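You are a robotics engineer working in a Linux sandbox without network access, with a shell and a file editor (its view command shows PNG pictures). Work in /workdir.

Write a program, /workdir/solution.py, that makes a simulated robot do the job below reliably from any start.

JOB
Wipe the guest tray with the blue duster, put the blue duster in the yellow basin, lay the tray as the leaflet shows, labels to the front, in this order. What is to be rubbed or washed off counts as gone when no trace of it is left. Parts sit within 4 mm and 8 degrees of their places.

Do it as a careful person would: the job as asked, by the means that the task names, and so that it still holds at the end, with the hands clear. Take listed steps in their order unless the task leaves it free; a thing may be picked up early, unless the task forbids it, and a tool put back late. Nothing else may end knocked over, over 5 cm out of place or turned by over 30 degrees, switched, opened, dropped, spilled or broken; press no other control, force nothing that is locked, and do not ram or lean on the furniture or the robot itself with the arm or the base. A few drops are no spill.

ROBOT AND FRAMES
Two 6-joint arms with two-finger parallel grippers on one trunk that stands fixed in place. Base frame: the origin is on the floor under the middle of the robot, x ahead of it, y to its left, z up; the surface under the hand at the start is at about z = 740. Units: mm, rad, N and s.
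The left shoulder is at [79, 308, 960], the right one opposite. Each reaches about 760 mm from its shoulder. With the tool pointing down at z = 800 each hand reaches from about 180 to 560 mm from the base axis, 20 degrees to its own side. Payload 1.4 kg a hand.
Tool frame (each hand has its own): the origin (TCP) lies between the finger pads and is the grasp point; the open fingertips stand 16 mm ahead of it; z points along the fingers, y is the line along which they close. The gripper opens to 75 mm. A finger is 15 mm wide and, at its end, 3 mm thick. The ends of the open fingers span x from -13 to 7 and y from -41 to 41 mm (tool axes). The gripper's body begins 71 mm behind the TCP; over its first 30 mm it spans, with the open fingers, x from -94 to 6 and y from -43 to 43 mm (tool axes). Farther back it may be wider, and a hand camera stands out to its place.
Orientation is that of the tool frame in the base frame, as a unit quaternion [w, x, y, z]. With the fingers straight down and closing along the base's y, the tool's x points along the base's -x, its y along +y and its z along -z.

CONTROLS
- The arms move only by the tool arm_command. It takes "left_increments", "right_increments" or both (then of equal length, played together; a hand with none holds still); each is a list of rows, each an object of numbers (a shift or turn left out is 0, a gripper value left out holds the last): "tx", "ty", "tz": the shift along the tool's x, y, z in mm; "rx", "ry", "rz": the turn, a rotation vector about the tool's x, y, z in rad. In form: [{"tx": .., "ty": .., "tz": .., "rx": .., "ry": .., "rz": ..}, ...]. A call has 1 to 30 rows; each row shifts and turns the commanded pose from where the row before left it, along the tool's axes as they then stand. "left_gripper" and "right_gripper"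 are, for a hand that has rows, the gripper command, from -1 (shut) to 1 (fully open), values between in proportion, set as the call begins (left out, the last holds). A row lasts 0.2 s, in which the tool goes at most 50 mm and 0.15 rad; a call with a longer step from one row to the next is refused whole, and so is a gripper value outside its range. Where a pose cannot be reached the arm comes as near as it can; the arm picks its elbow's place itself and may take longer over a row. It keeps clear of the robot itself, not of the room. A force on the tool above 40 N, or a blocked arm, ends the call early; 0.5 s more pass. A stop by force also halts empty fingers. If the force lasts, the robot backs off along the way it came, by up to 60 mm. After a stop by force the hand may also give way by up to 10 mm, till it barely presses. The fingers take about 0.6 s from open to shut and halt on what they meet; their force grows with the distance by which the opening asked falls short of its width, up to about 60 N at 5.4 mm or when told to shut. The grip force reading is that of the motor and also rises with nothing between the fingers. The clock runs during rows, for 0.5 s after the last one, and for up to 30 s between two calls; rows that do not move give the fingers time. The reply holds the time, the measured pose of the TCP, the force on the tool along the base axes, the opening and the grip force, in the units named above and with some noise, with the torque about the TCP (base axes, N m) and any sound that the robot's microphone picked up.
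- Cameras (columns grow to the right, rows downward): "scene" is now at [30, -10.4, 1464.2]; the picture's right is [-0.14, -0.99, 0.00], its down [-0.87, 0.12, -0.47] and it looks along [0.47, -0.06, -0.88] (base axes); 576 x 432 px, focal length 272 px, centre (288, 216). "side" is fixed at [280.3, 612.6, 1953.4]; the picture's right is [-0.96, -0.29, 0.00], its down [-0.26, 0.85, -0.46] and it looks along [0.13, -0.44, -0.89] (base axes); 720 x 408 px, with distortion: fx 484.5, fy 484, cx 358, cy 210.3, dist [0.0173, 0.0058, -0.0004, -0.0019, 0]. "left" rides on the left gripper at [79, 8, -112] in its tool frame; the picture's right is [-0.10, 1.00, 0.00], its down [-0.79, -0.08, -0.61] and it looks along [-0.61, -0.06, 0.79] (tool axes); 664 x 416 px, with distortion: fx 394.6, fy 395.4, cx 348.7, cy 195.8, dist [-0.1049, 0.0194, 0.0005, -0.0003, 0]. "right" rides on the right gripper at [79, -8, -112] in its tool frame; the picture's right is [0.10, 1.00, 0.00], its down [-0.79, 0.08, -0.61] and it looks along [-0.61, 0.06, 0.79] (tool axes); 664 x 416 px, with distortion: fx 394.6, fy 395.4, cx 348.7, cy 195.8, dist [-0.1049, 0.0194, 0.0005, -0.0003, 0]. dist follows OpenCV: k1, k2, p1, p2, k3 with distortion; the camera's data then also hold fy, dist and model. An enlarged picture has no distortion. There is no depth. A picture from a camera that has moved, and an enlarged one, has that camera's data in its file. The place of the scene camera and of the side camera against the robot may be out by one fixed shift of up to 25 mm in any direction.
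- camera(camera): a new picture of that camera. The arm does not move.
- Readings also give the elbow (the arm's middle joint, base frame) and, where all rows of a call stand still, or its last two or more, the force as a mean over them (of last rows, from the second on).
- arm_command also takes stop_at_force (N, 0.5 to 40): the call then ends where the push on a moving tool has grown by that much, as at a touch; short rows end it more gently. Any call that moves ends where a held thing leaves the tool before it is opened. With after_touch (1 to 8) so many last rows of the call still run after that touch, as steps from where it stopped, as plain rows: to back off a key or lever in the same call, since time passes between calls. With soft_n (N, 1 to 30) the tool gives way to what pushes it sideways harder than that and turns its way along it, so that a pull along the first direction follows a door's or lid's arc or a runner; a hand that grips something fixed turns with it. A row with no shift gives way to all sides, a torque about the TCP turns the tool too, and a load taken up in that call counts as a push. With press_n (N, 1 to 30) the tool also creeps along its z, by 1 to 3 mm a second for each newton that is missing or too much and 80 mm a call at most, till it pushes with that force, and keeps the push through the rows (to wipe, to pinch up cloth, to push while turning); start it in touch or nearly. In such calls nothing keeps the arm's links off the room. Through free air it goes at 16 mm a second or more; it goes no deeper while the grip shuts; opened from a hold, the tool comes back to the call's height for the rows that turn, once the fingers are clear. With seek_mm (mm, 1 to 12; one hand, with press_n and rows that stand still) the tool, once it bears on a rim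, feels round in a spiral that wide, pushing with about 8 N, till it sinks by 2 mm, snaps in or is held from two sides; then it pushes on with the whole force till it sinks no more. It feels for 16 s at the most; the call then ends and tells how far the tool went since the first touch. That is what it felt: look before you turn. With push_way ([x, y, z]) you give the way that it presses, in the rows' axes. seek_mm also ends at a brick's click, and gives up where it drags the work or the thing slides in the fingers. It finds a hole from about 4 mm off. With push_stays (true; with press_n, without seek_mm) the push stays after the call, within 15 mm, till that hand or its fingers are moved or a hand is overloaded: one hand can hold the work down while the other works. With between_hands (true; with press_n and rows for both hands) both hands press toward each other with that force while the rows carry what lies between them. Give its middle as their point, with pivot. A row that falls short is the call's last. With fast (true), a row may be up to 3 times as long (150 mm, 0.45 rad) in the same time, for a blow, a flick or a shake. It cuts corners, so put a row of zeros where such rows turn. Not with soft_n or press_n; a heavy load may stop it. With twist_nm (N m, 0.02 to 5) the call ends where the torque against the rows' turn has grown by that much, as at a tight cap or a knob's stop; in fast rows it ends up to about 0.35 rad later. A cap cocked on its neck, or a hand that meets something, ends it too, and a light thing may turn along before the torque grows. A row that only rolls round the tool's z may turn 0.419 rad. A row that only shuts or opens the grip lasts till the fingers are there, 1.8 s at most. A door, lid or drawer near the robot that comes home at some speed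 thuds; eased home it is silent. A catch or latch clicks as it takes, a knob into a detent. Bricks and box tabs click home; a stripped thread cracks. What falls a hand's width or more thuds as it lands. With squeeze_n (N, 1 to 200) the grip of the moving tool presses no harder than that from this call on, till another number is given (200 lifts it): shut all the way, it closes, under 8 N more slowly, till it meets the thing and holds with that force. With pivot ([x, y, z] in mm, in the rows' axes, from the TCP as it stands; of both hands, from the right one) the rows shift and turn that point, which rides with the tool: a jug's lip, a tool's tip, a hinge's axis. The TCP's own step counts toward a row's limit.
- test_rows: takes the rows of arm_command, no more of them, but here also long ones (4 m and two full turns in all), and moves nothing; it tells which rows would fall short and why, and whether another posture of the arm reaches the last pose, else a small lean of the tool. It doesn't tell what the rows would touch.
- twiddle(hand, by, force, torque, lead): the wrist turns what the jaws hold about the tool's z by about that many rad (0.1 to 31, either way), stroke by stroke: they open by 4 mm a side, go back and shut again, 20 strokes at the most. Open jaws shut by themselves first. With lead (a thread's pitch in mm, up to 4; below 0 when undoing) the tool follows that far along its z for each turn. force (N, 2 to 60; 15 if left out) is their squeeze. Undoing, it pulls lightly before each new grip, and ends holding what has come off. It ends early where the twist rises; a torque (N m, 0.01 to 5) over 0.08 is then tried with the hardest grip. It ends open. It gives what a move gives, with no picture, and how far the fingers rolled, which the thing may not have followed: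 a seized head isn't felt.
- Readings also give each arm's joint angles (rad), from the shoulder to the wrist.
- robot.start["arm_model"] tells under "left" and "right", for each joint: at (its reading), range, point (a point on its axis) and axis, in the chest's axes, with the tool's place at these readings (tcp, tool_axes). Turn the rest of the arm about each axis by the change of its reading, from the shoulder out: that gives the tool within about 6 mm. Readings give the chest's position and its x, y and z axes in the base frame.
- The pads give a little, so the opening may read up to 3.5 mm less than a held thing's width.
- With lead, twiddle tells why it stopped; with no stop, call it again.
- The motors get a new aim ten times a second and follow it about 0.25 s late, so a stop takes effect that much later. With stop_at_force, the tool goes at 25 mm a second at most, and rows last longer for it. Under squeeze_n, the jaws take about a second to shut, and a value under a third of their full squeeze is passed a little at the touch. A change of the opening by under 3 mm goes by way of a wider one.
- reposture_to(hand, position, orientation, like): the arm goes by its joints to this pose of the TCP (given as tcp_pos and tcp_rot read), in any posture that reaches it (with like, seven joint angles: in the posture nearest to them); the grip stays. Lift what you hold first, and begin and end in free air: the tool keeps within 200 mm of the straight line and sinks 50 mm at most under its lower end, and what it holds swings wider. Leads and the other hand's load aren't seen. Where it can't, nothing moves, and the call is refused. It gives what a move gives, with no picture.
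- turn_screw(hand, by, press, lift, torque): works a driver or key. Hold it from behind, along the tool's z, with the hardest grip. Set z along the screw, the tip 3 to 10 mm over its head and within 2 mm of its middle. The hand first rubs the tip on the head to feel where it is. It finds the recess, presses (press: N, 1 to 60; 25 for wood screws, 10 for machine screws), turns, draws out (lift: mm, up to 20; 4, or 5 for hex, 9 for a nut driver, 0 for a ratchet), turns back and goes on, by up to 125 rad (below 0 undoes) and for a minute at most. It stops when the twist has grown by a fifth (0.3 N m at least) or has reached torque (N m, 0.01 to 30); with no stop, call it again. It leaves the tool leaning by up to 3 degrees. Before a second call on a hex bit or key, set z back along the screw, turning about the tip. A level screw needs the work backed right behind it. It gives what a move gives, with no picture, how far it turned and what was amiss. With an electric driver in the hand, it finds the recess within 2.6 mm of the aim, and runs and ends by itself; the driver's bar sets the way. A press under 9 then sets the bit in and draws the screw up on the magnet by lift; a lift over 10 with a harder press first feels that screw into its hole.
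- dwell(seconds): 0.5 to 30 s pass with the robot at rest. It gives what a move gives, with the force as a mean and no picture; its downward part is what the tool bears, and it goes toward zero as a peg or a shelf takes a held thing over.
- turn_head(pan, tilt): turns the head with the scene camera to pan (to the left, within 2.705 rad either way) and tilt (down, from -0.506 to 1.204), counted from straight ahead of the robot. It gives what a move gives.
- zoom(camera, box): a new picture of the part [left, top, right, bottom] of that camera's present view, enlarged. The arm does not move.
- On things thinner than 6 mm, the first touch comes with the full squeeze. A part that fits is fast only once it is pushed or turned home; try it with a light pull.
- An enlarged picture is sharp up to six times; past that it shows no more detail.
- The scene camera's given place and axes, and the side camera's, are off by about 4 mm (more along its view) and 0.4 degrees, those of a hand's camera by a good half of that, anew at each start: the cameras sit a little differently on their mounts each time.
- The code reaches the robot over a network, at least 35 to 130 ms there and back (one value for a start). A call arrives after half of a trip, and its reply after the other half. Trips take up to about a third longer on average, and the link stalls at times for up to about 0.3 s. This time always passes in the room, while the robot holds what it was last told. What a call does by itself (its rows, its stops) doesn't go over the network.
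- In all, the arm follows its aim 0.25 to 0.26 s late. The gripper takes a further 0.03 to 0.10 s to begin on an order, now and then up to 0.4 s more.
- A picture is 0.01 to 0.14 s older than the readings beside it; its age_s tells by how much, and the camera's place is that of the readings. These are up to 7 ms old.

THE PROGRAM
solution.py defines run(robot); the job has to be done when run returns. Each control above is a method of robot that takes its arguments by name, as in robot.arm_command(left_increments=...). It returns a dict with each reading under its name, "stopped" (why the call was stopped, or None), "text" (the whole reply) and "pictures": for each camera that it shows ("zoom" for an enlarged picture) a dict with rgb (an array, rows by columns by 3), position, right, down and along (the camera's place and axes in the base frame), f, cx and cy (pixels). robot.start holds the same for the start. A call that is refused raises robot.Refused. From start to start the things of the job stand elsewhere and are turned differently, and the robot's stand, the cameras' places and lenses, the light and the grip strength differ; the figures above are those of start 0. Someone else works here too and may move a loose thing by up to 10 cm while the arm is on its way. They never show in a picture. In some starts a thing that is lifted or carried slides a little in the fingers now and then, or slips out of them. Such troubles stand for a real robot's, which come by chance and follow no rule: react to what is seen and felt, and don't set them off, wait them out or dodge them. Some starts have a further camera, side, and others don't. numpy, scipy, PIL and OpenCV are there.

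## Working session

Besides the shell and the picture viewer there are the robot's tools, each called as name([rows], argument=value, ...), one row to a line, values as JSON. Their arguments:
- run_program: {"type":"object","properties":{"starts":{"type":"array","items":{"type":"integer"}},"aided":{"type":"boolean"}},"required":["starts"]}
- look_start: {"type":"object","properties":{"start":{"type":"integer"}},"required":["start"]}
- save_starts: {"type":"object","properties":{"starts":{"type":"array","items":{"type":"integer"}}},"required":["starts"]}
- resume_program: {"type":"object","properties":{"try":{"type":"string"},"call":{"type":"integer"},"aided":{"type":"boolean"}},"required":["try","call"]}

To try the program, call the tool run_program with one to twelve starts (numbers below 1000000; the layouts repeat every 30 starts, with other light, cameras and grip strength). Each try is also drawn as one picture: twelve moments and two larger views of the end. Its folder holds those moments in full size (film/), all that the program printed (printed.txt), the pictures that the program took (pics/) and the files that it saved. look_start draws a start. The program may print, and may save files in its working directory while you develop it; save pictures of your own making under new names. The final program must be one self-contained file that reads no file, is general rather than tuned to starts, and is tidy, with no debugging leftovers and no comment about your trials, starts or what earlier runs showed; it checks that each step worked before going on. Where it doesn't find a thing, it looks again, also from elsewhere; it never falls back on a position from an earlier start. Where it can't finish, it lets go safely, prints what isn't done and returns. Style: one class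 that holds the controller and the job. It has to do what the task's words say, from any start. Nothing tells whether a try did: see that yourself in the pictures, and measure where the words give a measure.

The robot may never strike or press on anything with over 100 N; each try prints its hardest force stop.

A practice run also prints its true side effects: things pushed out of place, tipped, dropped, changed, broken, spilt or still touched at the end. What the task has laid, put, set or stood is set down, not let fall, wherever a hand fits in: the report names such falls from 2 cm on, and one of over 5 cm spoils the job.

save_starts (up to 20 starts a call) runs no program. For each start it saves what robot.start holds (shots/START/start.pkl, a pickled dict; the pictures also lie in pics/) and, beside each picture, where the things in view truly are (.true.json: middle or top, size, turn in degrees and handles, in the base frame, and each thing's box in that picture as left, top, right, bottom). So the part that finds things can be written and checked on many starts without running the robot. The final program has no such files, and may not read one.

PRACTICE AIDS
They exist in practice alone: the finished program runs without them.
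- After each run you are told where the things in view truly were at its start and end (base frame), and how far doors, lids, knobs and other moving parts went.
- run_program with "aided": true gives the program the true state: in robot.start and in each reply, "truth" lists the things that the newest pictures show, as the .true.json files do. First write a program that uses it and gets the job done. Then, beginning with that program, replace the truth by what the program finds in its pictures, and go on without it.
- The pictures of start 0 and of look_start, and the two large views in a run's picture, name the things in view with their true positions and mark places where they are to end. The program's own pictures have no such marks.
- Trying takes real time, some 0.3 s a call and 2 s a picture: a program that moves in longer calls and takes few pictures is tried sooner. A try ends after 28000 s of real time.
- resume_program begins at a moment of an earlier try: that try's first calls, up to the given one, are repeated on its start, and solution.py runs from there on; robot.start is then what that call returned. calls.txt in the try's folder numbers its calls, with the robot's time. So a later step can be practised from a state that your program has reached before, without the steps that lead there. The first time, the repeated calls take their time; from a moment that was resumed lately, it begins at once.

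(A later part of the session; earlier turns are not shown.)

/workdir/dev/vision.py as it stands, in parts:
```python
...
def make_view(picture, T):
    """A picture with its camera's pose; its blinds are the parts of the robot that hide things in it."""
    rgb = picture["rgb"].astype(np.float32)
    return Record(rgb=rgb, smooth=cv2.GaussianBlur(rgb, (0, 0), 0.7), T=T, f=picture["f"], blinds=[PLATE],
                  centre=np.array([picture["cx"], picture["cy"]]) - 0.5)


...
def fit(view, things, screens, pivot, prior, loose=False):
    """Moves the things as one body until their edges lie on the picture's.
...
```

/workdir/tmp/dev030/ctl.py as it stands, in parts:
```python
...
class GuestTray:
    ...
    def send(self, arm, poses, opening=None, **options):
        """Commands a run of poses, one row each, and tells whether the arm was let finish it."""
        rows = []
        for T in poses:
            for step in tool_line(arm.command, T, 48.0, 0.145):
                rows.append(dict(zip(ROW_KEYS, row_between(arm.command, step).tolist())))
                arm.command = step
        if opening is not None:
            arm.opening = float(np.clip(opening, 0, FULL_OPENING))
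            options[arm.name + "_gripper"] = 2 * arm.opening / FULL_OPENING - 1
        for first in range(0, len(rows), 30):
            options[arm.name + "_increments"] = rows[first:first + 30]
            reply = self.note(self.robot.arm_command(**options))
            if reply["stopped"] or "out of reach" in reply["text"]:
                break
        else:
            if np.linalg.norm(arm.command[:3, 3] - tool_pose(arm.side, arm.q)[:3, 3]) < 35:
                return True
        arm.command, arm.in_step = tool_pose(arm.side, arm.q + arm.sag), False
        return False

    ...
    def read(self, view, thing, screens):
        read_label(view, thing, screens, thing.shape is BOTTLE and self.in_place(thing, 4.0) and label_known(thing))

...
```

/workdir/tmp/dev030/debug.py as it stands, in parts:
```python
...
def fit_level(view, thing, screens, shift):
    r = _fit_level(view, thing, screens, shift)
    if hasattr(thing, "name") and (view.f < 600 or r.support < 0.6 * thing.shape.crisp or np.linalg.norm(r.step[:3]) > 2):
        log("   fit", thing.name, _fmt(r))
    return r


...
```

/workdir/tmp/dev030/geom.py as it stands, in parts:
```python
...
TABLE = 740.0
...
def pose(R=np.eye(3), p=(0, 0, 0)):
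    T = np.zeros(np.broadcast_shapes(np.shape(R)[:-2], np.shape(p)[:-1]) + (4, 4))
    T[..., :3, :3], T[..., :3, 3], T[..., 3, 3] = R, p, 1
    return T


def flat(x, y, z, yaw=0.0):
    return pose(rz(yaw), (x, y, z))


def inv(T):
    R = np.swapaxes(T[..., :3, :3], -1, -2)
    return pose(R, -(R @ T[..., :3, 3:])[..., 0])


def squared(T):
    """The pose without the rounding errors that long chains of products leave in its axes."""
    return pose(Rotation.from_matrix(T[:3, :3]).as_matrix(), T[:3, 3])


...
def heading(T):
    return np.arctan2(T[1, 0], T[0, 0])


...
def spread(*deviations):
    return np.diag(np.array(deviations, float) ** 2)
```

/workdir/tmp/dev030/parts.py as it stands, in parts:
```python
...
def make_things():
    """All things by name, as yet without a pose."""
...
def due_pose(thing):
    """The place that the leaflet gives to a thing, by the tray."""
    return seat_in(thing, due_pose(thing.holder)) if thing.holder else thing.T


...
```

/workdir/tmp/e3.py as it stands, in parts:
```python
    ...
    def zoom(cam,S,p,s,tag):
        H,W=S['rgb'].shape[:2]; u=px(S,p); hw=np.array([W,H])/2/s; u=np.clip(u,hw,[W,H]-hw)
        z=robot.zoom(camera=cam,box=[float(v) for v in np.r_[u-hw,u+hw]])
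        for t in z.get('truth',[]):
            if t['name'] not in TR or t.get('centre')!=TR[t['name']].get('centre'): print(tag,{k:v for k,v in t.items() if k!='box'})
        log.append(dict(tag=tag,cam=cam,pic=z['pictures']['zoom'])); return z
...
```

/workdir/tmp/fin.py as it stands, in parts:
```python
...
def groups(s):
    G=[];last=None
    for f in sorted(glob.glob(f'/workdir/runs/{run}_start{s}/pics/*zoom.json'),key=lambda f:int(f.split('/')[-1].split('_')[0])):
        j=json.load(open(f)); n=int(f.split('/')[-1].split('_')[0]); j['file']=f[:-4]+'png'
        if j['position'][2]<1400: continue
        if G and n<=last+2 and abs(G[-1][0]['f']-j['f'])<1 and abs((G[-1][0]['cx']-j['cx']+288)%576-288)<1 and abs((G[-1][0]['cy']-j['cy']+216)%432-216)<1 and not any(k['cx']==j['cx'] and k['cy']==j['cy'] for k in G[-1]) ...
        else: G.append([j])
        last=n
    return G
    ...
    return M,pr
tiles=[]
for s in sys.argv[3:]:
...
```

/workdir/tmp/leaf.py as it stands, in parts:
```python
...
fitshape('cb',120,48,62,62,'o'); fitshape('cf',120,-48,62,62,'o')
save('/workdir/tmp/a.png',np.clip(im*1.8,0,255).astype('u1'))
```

View /workdir/tmp/c.png

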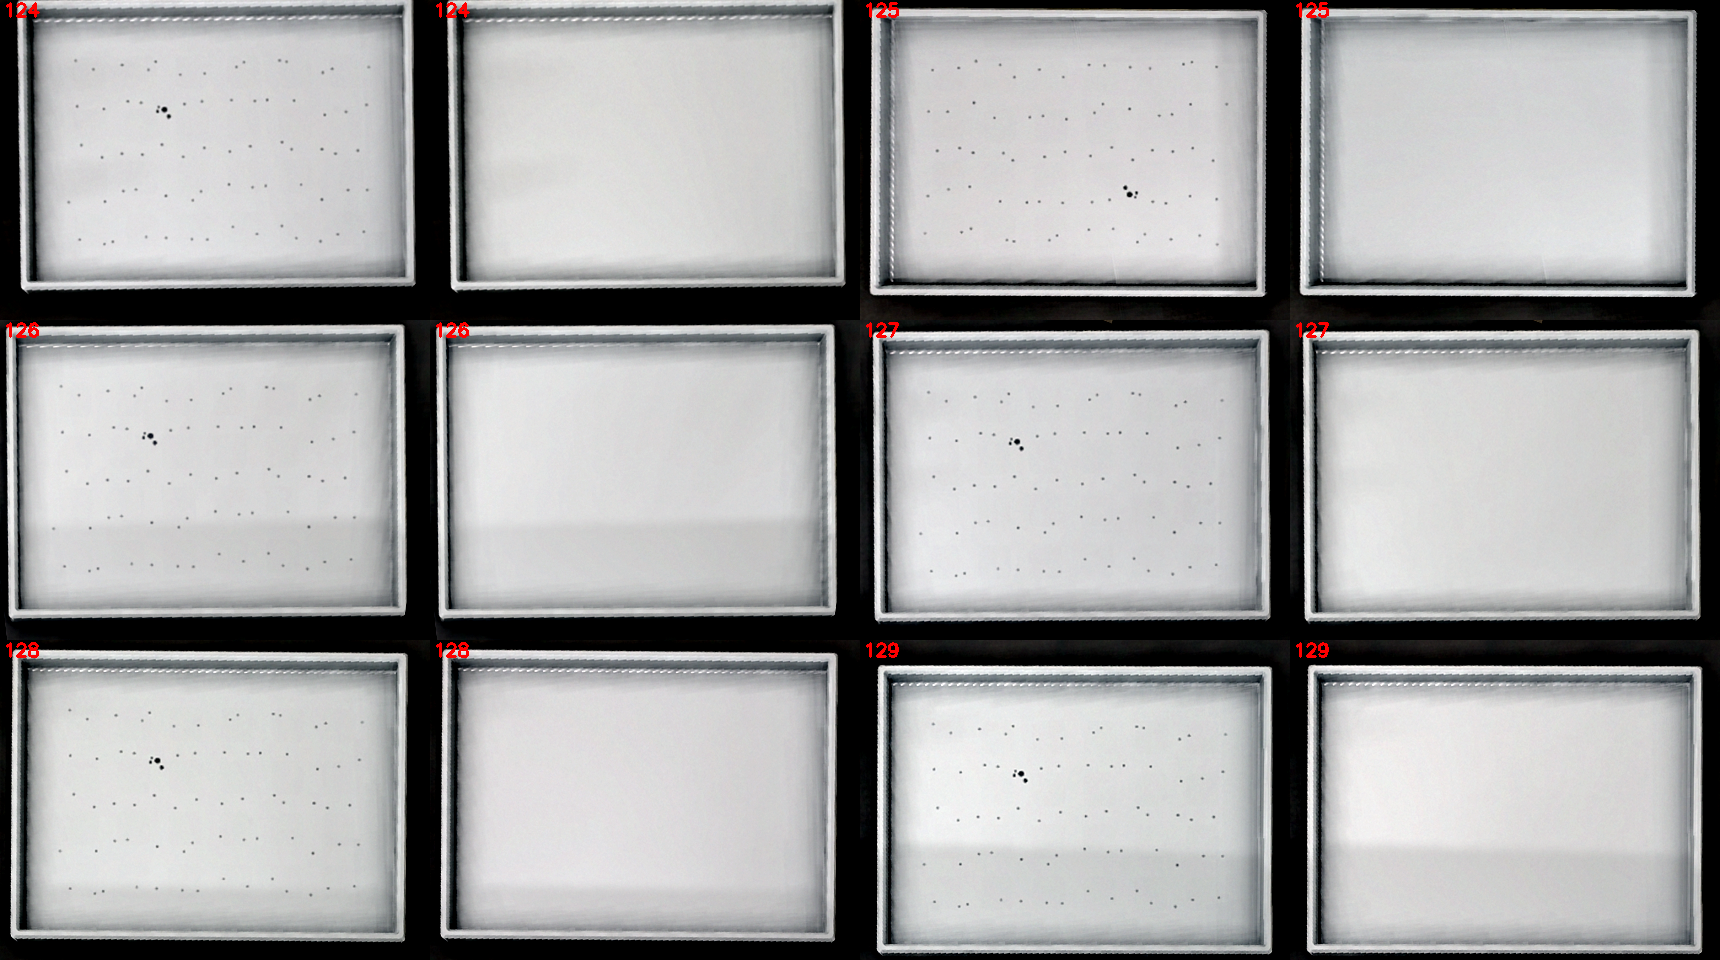

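View /workdir/tmp/b.png

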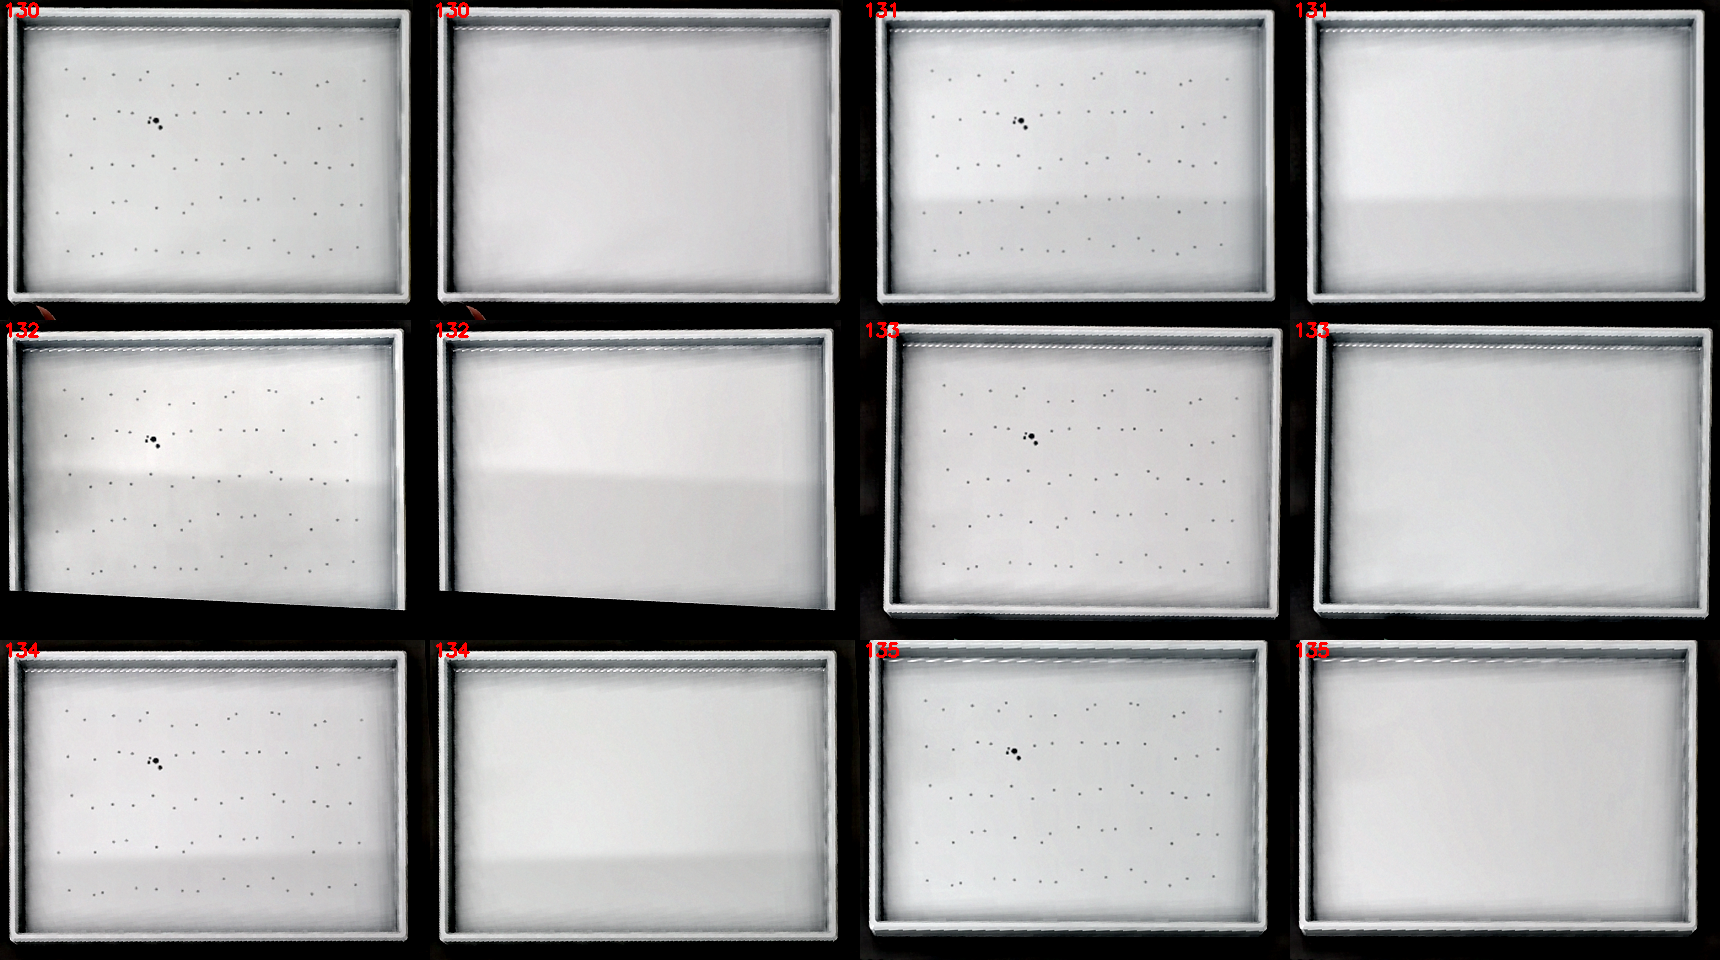

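```bash
cd /workdir; for s in $(seq 124 135); do echo "$s: $(grep dwell runs/030_start$s/calls.txt | tr '\n' '|')"; done; grep -n "dwell" solution.py; sed -n '/^def slackened/,/^$/p' solution.py; sed -n '/^def fit(/,/^# ------/p' solution.py; sed -n '/^def fit_level/,/^def /p' solution.py; sed -n 355,436p solution.py; cat dev/load.py
```

```text
124: 81 284.9 s dwell|235 495.8 s dwell|
125: 91 343.1 s dwell|
126: 
127: 
128: 84 305.9 s dwell|582 1011.1 s dwell|
129: 
130: 
131: 86 310.8 s dwell|
132: 
133: 84 298.3 s dwell|
134: 86 308.4 s dwell|
135: 90 322.4 s dwell|
2565:            self.note(self.robot.dwell(seconds=1.5))
def slackened(arm):
    """Whether the fingers have closed further than on what they took."""
    return arm.held is not None and arm.gap < 0.8 * arm.width

def fit(view, things, screens, pivot, prior, loose=False):
    """Moves the things as one body until their edges lie on the picture's.

    The prior is the covariance of a shift of, and a turn about, the pivot. If they are loose, each
    may also slide and turn by itself as far as its doubt allows. The result holds the common step
    and what the picture tells of it (information), the share of the edges that was found (support),
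    and for each thing its own pose, doubt, support and count of edges.
    """
    rng = np.random.default_rng(0)
    root = np.linalg.cholesky(prior)
    moved = [Record(shape=thing.shape, T=thing.T) for thing in things]
    others = [s for s in screens if not any(s is thing for thing in things)]
    spreads = np.array([level_spread(thing, thing.doubt) for thing in things if loose]).reshape(-1, 3)
    gone = np.zeros(6 + spreads.size)
    result = Record(step=np.zeros(6), information=np.zeros((6, 6)), support=0.0, count=0, motion=np.eye(4),
                    each=[Record(T=thing.T, doubt=np.inf, support=0.0, count=0) for thing in things])
    for stage, scale, width in (("all", 1.0, 2.5), ("all", 0.25, 2.5), ("each", 1.0, 1.5), ("each", 0.0, 1.0)):
        edges = visible_edges(view, moved, moved + others)
        if len(edges.points) < 12:
            break
        rates = np.zeros((len(edges.points), len(gone)))
        rates[:, :6] = edge_rates(view, edges, pivot + result.step[:3]) @ root
        groups = [(edges.numbers >= 0, slice(0, 6))] if stage == "all" else []
        for k in np.unique(edges.numbers) if loose and stage == "each" else ():
            groups.append((edges.numbers == k, slice(6 + 3 * k, 9 + 3 * k)))
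            rates[groups[-1]] = edge_rates(view, edges, middle_of(moved[k]))[groups[-1][0]][:, [0, 1, 5]] * spreads[k]
        extent = scale * max((reach_of(rates[group]) for group in groups), default=0.0)
        strength, offset = edge_peaks(edge_profiles(view, edges, int(min(3 * extent, 120)) + 7))
        step = np.zeros(len(gone))
        for rows, columns in groups:
            step[columns] = scale * search_step(strength[rows], scale * rates[rows, columns], rng)
        noise = 0.5 ** 2 + (0.3 * view.f / edges.depth) ** 2
        step, certainty = refine_step(strength, offset, rates, noise, width, gone, step)
        gone += step
        found = (strength * np.exp(-(offset - (rates @ step)[:, None]) ** 2 / (4 * noise[:, None]))).max(1)
        left = np.linalg.inv(certainty)
        result.step, result.support, result.count = root @ gone[:6], found.mean(), len(found)
        result.information = np.linalg.inv(root @ left[:6, :6] @ root.T) - np.linalg.inv(prior)
        result.motion = twist(result.step, pivot)
        for k, (thing, copy, own) in enumerate(zip(things, moved, result.each)):
            if loose:
                x, y, turn = gone[6 + 3 * k:9 + 3 * k] * spreads[k]
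                own.T = twist(np.array([x, y, 0, 0, 0, turn]), middle_of(thing)) @ thing.T
                own.doubt = thing.doubt * np.sqrt(np.diag(left)[6 + 3 * k:8 + 3 * k].max())
            copy.T = result.motion @ own.T
            own.count = np.count_nonzero(edges.numbers == k)
            own.support = found[edges.numbers == k].sum() / max(own.count, 1)
    return result


# ---------------------------------------------------------------- finding things
def fit_level(view, thing, screens, shift):
    """Fits a thing that, unless it leans, may only have slid and turned on what it stands on."""
    if leans(thing.T):
        return fit_free(view, thing, screens, shift)
    x, y, turn = level_spread(thing, shift)
    return fit(view, [thing], screens, middle_of(thing), spread(x, y, 0.01, 1e-4, 1e-4, turn))


def outweighs(result, rival, shape, margin):
# Logarithms of red and of blue over green and of green itself, against the table; the last's spread.
COLOURS = {
    "table": (0.0, 0.0, -0.05, 0.22), "tray": (-0.01, 0.02, 0.58, 0.15), "white": (0.05, -0.055, 0.42, 0.3),
    "teak": (0.39, -0.5, -0.6, 0.55), "yellow": (0.21, -0.95, 0.0, 0.35), "green": (-0.46, -0.09, -0.1, 0.45),
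    "pink": (0.28, -0.03, 0.0, 0.35), "sky": (-0.28, 0.28, -0.3, 0.4), "blue": (-0.21, 1.04, -0.9, 0.45),
    "slate": (-0.065, -0.02, -0.3, 0.3), "glass": (-0.11, -0.03, 0.1, 0.25)}

FIXTURES = [("tray", TRAY, "tray"), ("leaflet", LEAFLET, "white"), ("basin", BASIN, "yellow"),
            ("duster", DUSTER, "blue")]

# The leaflet, step by step: name, shape, colour, what it goes into, and where in that (right, back).
LAYOUT = [
    ("carton rack", RACK, "teak", "tray", (-58, 85)),
    ("bottle stand", STAND, "teak", "tray", (-58, 2)),
    ("soap dish", DISH, "slate", "tray", (-58, -75)),
    ("back coaster", COASTER, "teak", "tray", (118.5, 50)),
    ("front coaster", COASTER, "teak", "tray", (118.5, -45)),
    ("vanity kit", SHORT_CARTON, "white", "carton rack", (0, 0)),
    ("shower cap", SHORT_CARTON, "sky", "carton rack", (60, 0)),
    ("dental kit", TALL_CARTON, "green", "carton rack", (-60, 0)),
    ("conditioner", BOTTLE, "white", "bottle stand", (-23, 0)),
    ("shower gel", BOTTLE, "green", "bottle stand", (23, 0)),
    ("shampoo", BOTTLE, "yellow", "bottle stand", (-69, 0)),
    ("body lotion", BOTTLE, "pink", "bottle stand", (69, 0)),
    ("soap", SOAP, "white", "soap dish", (0, 0)),
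    ("back glass", GLASS, "glass", "back coaster", (0, 0)),
    ("front glass", GLASS, "glass", "front coaster", (0, 0)),
    ("back cover", COVER, "white", "back glass", (0, 0)),
    ("front cover", COVER, "white", "front glass", (0, 0))]
LAYOUT_STEPS = (5, 8, 12, 15, 17)


def make_things():
    """All things by name, as yet without a pose."""
    things = {}
    for name, shape, colour, *place in FIXTURES + LAYOUT:
        things[name] = Record(name=name, shape=shape, colour=colour, T=None, doubt=2.5,
                              tries=0, allowance=0.0, alarms=0, searches=0, lost_at=[], missed_at=[],
                              holder=things[place[0]] if place else None, spot=place[1] if place else None)
        forget(things[name])
    return things


def middle_of(thing):
    return apply(thing.T, thing.shape.middle)


def lowest(shape, T):
    return apply(T, shape.skin[:, :3])[..., 2].min(-1)


def top_of(shape, T):
    return apply(T, shape.skin[:, :3])[:, 2].max()


def upright(T):
    return T[2, 2] > 0.95


def leans(T):
    return np.abs(T[2, :3]).max() < 0.9995


def base_of(part):
    """The part on the floor of the tray that is to carry a part, or else the part itself."""
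    return base_of(part.holder) if part.holder.holder else part


def seat_in(thing, T):
    """Where the leaflet wants a thing whose holder stands at T, the latter turned to the front."""
    return T @ flat(*thing.spot, thing.holder.shape.floor)


def due_pose(thing):
    """The place that the leaflet gives to a thing, by the tray."""
    return seat_in(thing, due_pose(thing.holder)) if thing.holder else thing.T


def home_pose(thing):
    """The same by its holder, as that stands."""
    holder = thing.holder
    front = heading(due_pose(holder))
import os,sys,pickle
sys.path.insert(0,'/workdir/dev')
for _f in ('geom','shapes','parts','vision','detect','labels','cloth','arm','track','plan','viz'):
    if os.path.exists(f'/workdir/dev/{_f}.py'): exec(compile(open(f'/workdir/dev/{_f}.py').read(),f'/workdir/dev/{_f}.py','exec'))
from data import *
np.set_printoptions(precision=2,suppress=True,linewidth=200)
```

```bash
cd /workdir; cat > tmp/rest.py <<'E'
# rest.py RUN starts : places of both coasters, glasses and covers, by the last head mosaic calibrated on the true things
from load import *
import glob,json
run=sys.argv[1]; starts=sys.argv[2:]
src=open('/workdir/tmp/fin.py').read(); sys.argv=['',run,'end']
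G_={}; exec(src[:src.index('tiles=[]')],G_)
names=['tray','bottle stand','shampoo','conditioner','shower gel','body lotion','carton rack','dental kit','vanity kit','shower cap','soap dish','soap']
for s in starts:
    g=[g for g in G_['groups'](s) if len(g)>=12][-1]; M,_=G_['stitch'](g); j=dict(g[0],rgb=M[:,:,::-1].copy())
    T=pose(np.array([j['right'],j['down'],j['along']]).T,np.array(j['position'])-[0,0,18]); v=make_view(j,squared(T))
    W=make_things(); r=np.array([[float(x) for x in y.split()] for y in G_['D'][int(s)].split(';')])
    W['tray'].T=flat(*r[0,:2],TABLE,np.radians(r[0,2]))
    for t in W.values():
        if t.holder: t.T=due_pose(t)
    for n,q in zip(names[1:],r[1:]): W[n].T=flat(*q[:2],W[n].T[2,3],np.radians(q[2]))
    al=[t for t in W.values() if t.T is not None]; kn=[W[n] for n in names]
    for p in ((10,10,10,.01,.01,.01),(3,3,5,.01,.01,.005),(2,2,3,.005,.005,.005)):
        res=fit(v,kn,al+v.blinds,W['tray'].T[:3,3],spread(*p)); v.T=inv(res.motion)@v.T
    W['tray'].T=fit_level(v,W['tray'],al+v.blinds,1.0).motion@W['tray'].T
    out=[]
    for n in ('back coaster','front coaster','back cover','front cover'):
        t=W[n]; f=fit_level(v,t,al+v.blinds,2.5); t.T=f.motion@t.T
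        out.append('%s %.1f (%.2f)'%(n,np.linalg.norm((t.T-due_pose(t))[:2,3]),f.support))
    worst=max((np.linalg.norm((t.T-due_pose(t))[:2,3]),t.name) for t in kn[1:])
    print(s,'cal %.2f yaw %.1f'%(res.support,np.degrees(heading(W['tray'].T))),' | '.join(out),'| listed worst %.1f %s'%worst)
E
./py ../tmp/rest.py 030 $(seq 124 135); for a in 124:78:92 124:228:245 128:578:592 125:88:100 131:83:95 133:81:92 134:83:95 135:87:99 128:81:92; do IFS=: read s a b <<<$a; echo "$s: $(sed -n ${a},${b}p runs/030_start$s/calls.txt | sed 's/ s / /;s/arm_command/A/' | tr '\n' '|')"; done
```

```text
124 cal 0.71 yaw -92.9 back coaster 0.6 (0.71) | front coaster 1.5 (0.84) | back cover 1.4 (0.71) | front cover 1.6 (0.76) | listed worst 1.9 shampoo
125 cal 0.75 yaw 179.0 back coaster 1.8 (0.84) | front coaster 0.3 (0.82) | back cover 0.2 (0.74) | front cover 1.9 (0.71) | listed worst 1.9 shower cap
126 cal 0.71 yaw -90.9 back coaster 0.8 (0.85) | front coaster 1.4 (0.86) | back cover 1.6 (0.68) | front cover 1.1 (0.76) | listed worst 2.7 dental kit
127 cal 0.72 yaw -90.9 back coaster 0.8 (0.84) | front coaster 1.1 (0.85) | back cover 0.9 (0.68) | front cover 2.5 (0.75) | listed worst 2.6 soap dish
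128 cal 0.69 yaw -89.2 back coaster 1.2 (0.84) | front coaster 0.8 (0.79) | back cover 2.4 (0.75) | front cover 1.5 (0.77) | listed worst 1.4 soap dish
129 cal 0.73 yaw -88.1 back coaster 1.7 (0.85) | front coaster 0.5 (0.78) | back cover 0.7 (0.72) | front cover 0.8 (0.81) | listed worst 3.2 dental kit
130 cal 0.77 yaw -90.0 back coaster 1.1 (0.84) | front coaster 0.9 (0.85) | back cover 0.9 (0.75) | front cover 0.9 (0.80) | listed worst 1.5 shampoo
131 cal 0.71 yaw -89.9 back coaster 0.6 (0.85) | front coaster 1.5 (0.73) | back cover 0.3 (0.68) | front cover 0.9 (0.77) | listed worst 2.9 body lotion
132 cal 0.80 yaw -86.7 back coaster 1.7 (0.83) | front coaster 1.5 (0.78) | back cover 0.8 (0.79) | front cover 3.3 (0.81) | listed worst 2.6 dental kit
133 cal 0.73 yaw -93.2 back coaster 0.7 (0.80) | front coaster 0.7 (0.88) | back cover 0.8 (0.80) | front cover 2.7 (0.79) | listed worst 2.3 shower gel
134 cal 0.75 yaw -91.0 back coaster 1.1 (0.87) | front coaster 0.4 (0.73) | back cover 0.9 (0.77) | front cover 1.8 (0.78) | listed worst 2.5 shower gel
135 cal 0.71 yaw -89.0 back coaster 0.3 (0.86) | front coaster 0.9 (0.87) | back cover 1.1 (0.74) | front cover 1.4 (0.77) | listed worst 2.6 dental kit
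124: 78 271.5 A|79 276.9 A|80 282.9 A|81 284.9 dwell|82 285.0 zoom|83 286.4 A|84 287.6 A|85 288.5 A|86 288.6 zoom|87 295.2 A|88 296.2 A|89 296.2 zoom|90 296.3 zoom|91 296.4 zoom|92 296.4 zoom|
124: 228 484.9 zoom|229 487.4 A|230 487.4 zoom|231 488.6 A|232 489.6 A|233 491.8 A|234 493.8 A|235 495.8 dwell|236 496.6 reposture_to|237 501.7 A|238 501.8 zoom|239 501.8 zoom|240 501.9 zoom|241 501.9 zoom|242 502.0 zoom|243 502.1 zoom|244 502.1 zoom|245 502.2 zoom|
128: 578 1003.3 zoom|579 1004.7 A|580 1006.9 A|581 1009.1 A|582 1011.1 dwell|583 1011.9 reposture_to|584 1017.9 A|585 1017.9 zoom|586 1018.0 zoom|587 1018.1 zoom|588 1018.1 zoom|589 1018.2 zoom|590 1018.2 zoom|591 1018.3 zoom|592 1018.4 zoom|
125: 88 328.9 A|89 335.5 A|90 341.0 A|91 343.1 dwell|92 347.5 A|93 347.7 zoom|94 349.4 A|95 350.6 A|96 351.6 A|97 351.7 zoom|98 357.4 A|99 357.5 zoom|100 357.7 zoom|
131: 83 299.6 A|84 306.2 A|85 308.8 A|86 310.8 dwell|87 310.9 zoom|88 312.9 A|89 314.2 A|90 315.4 A|91 315.5 zoom|92 320.9 A|93 321.0 zoom|94 321.1 zoom|95 321.1 zoom|
133: 81 294.6 A|82 294.7 zoom|83 296.2 A|84 298.3 dwell|85 299.6 A|86 300.6 A|87 300.7 zoom|88 307.5 A|89 308.5 A|90 308.6 zoom|91 308.7 zoom|92 308.9 zoom|
134: 83 296.0 A|84 302.7 A|85 306.3 A|86 308.4 dwell|87 315.1 A|88 316.7 A|89 316.8 zoom|90 319.2 A|91 320.6 A|92 321.8 A|93 321.9 zoom|94 327.6 A|95 327.8 zoom|
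135: 87 318.5 A|88 318.6 zoom|89 320.3 A|90 322.4 dwell|91 323.6 A|92 324.6 A|93 324.8 zoom|94 331.5 A|95 333.5 A|96 333.6 zoom|97 333.7 zoom|98 333.8 zoom|99 333.9 zoom|
128: 81 294.3 A|82 300.9 A|83 303.9 A|84 305.9 dwell|85 306.0 zoom|86 307.4 A|87 308.8 A|88 309.8 A|89 309.8 zoom|90 316.5 A|91 317.2 A|92 318.0 reposture_to|
```

```bash
cd /workdir; cat > tmp/around.py <<'E'
# around.py RUN start:call ... : last hand picture before the call, and the first head mosaic after it
import sys,glob,json,cv2,numpy as np
run=sys.argv[1]; args=sys.argv[2:]
src=open('/workdir/tmp/fin.py').read(); sys.argv=['',run,'end']; G_={}; exec(src[:src.index('tiles=[]')],G_)
rows=[]
for a in args:
    s,c=a.split(':'); d=f'/workdir/runs/{run}_start{s}'
    calls=[int(l.split()[0]) for l in open(d+'/calls.txt') if l.split()[-1]=='zoom']
    F=sorted(glob.glob(d+'/pics/*zoom.png'),key=lambda f:int(f.split('/')[-1].split('_')[0])); at=dict(zip(F,calls))
    hand=[f for f in F if at[f]<int(c) and json.load(open(f[:-3]+'json'))['position'][2]<1400][-1]
    g=[g for g in G_['groups'](s) if at[g[0]['file']]>int(c) and len(g)>=12][0]
    M=G_['stitch'](g)[0][200:1200,250:2050]
    im=np.hstack([cv2.resize(cv2.imread(hand),(720,450)),cv2.resize(M,(810,450),interpolation=cv2.INTER_AREA)]); cv2.putText(im,a,(3,20),0,.7,(0,0,255),2); rows.append(im)
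cv2.imwrite('/workdir/tmp/a.png',np.vstack(rows))
E
python3 tmp/around.py 030 124:235 128:582 131:88
```

```text
(no output)
```

View /workdir/tmp/a.png

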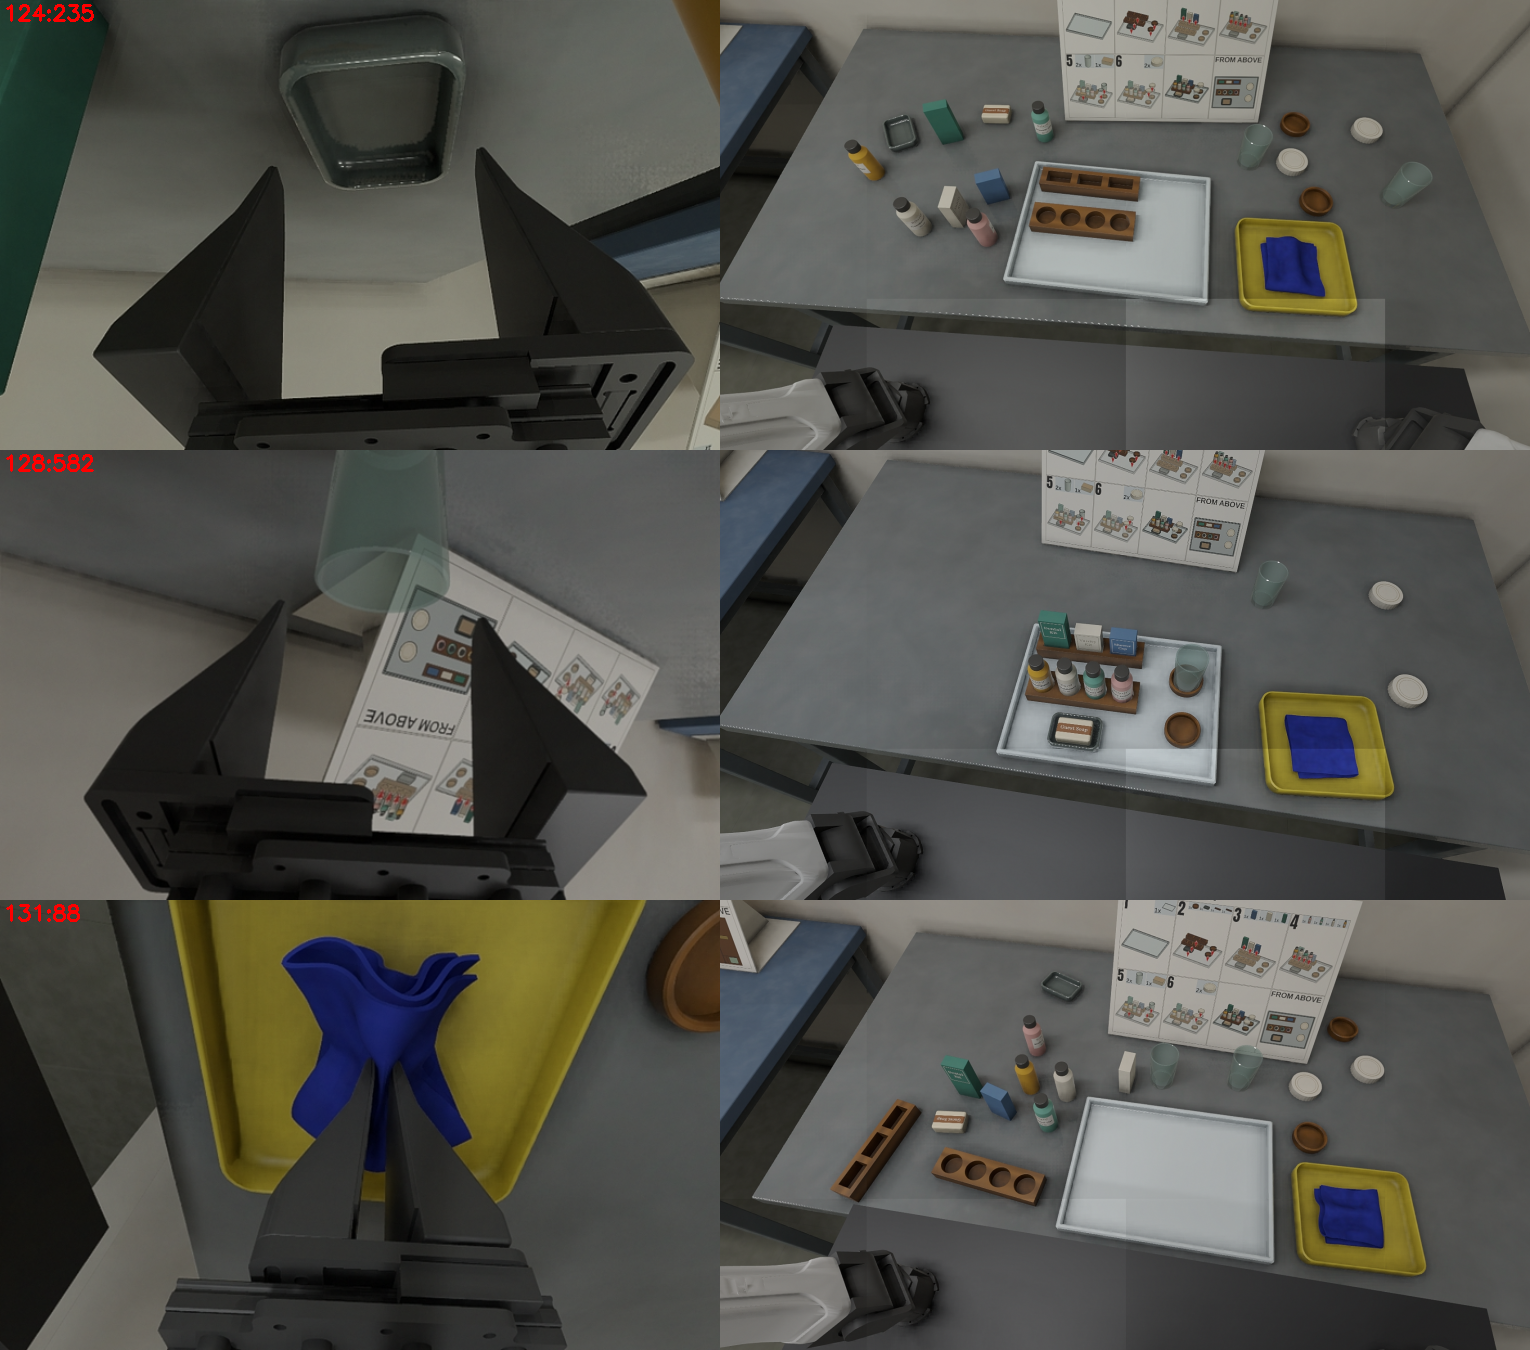

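View /workdir/runs/030_start126/film.png

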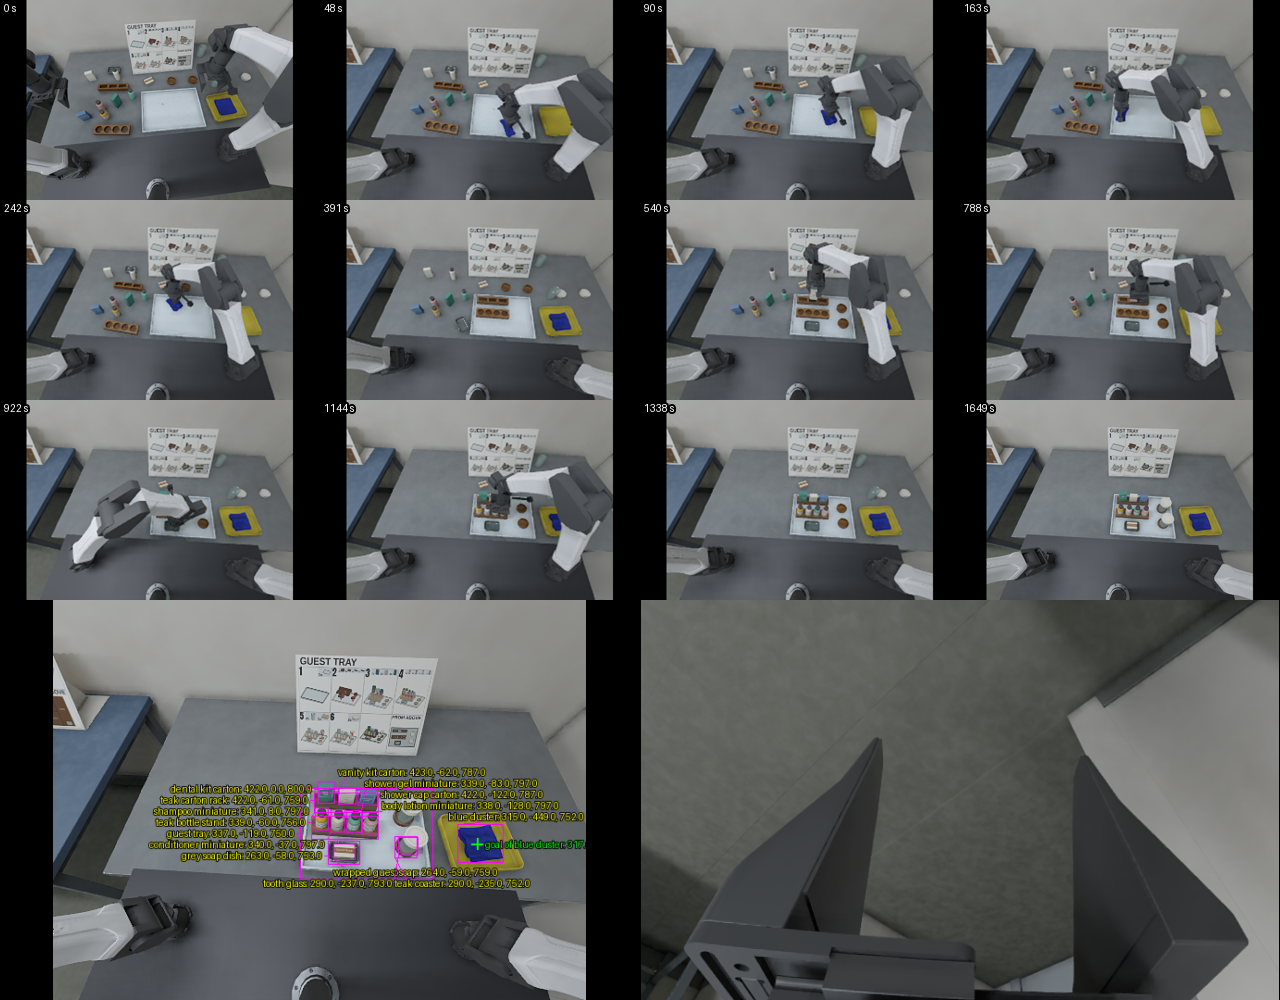

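```bash
cd /workdir; cmp solution.py tmp/solution030.py && cmp solution.py runs/030_start124/solution.py && echo same
```

```text
same
```

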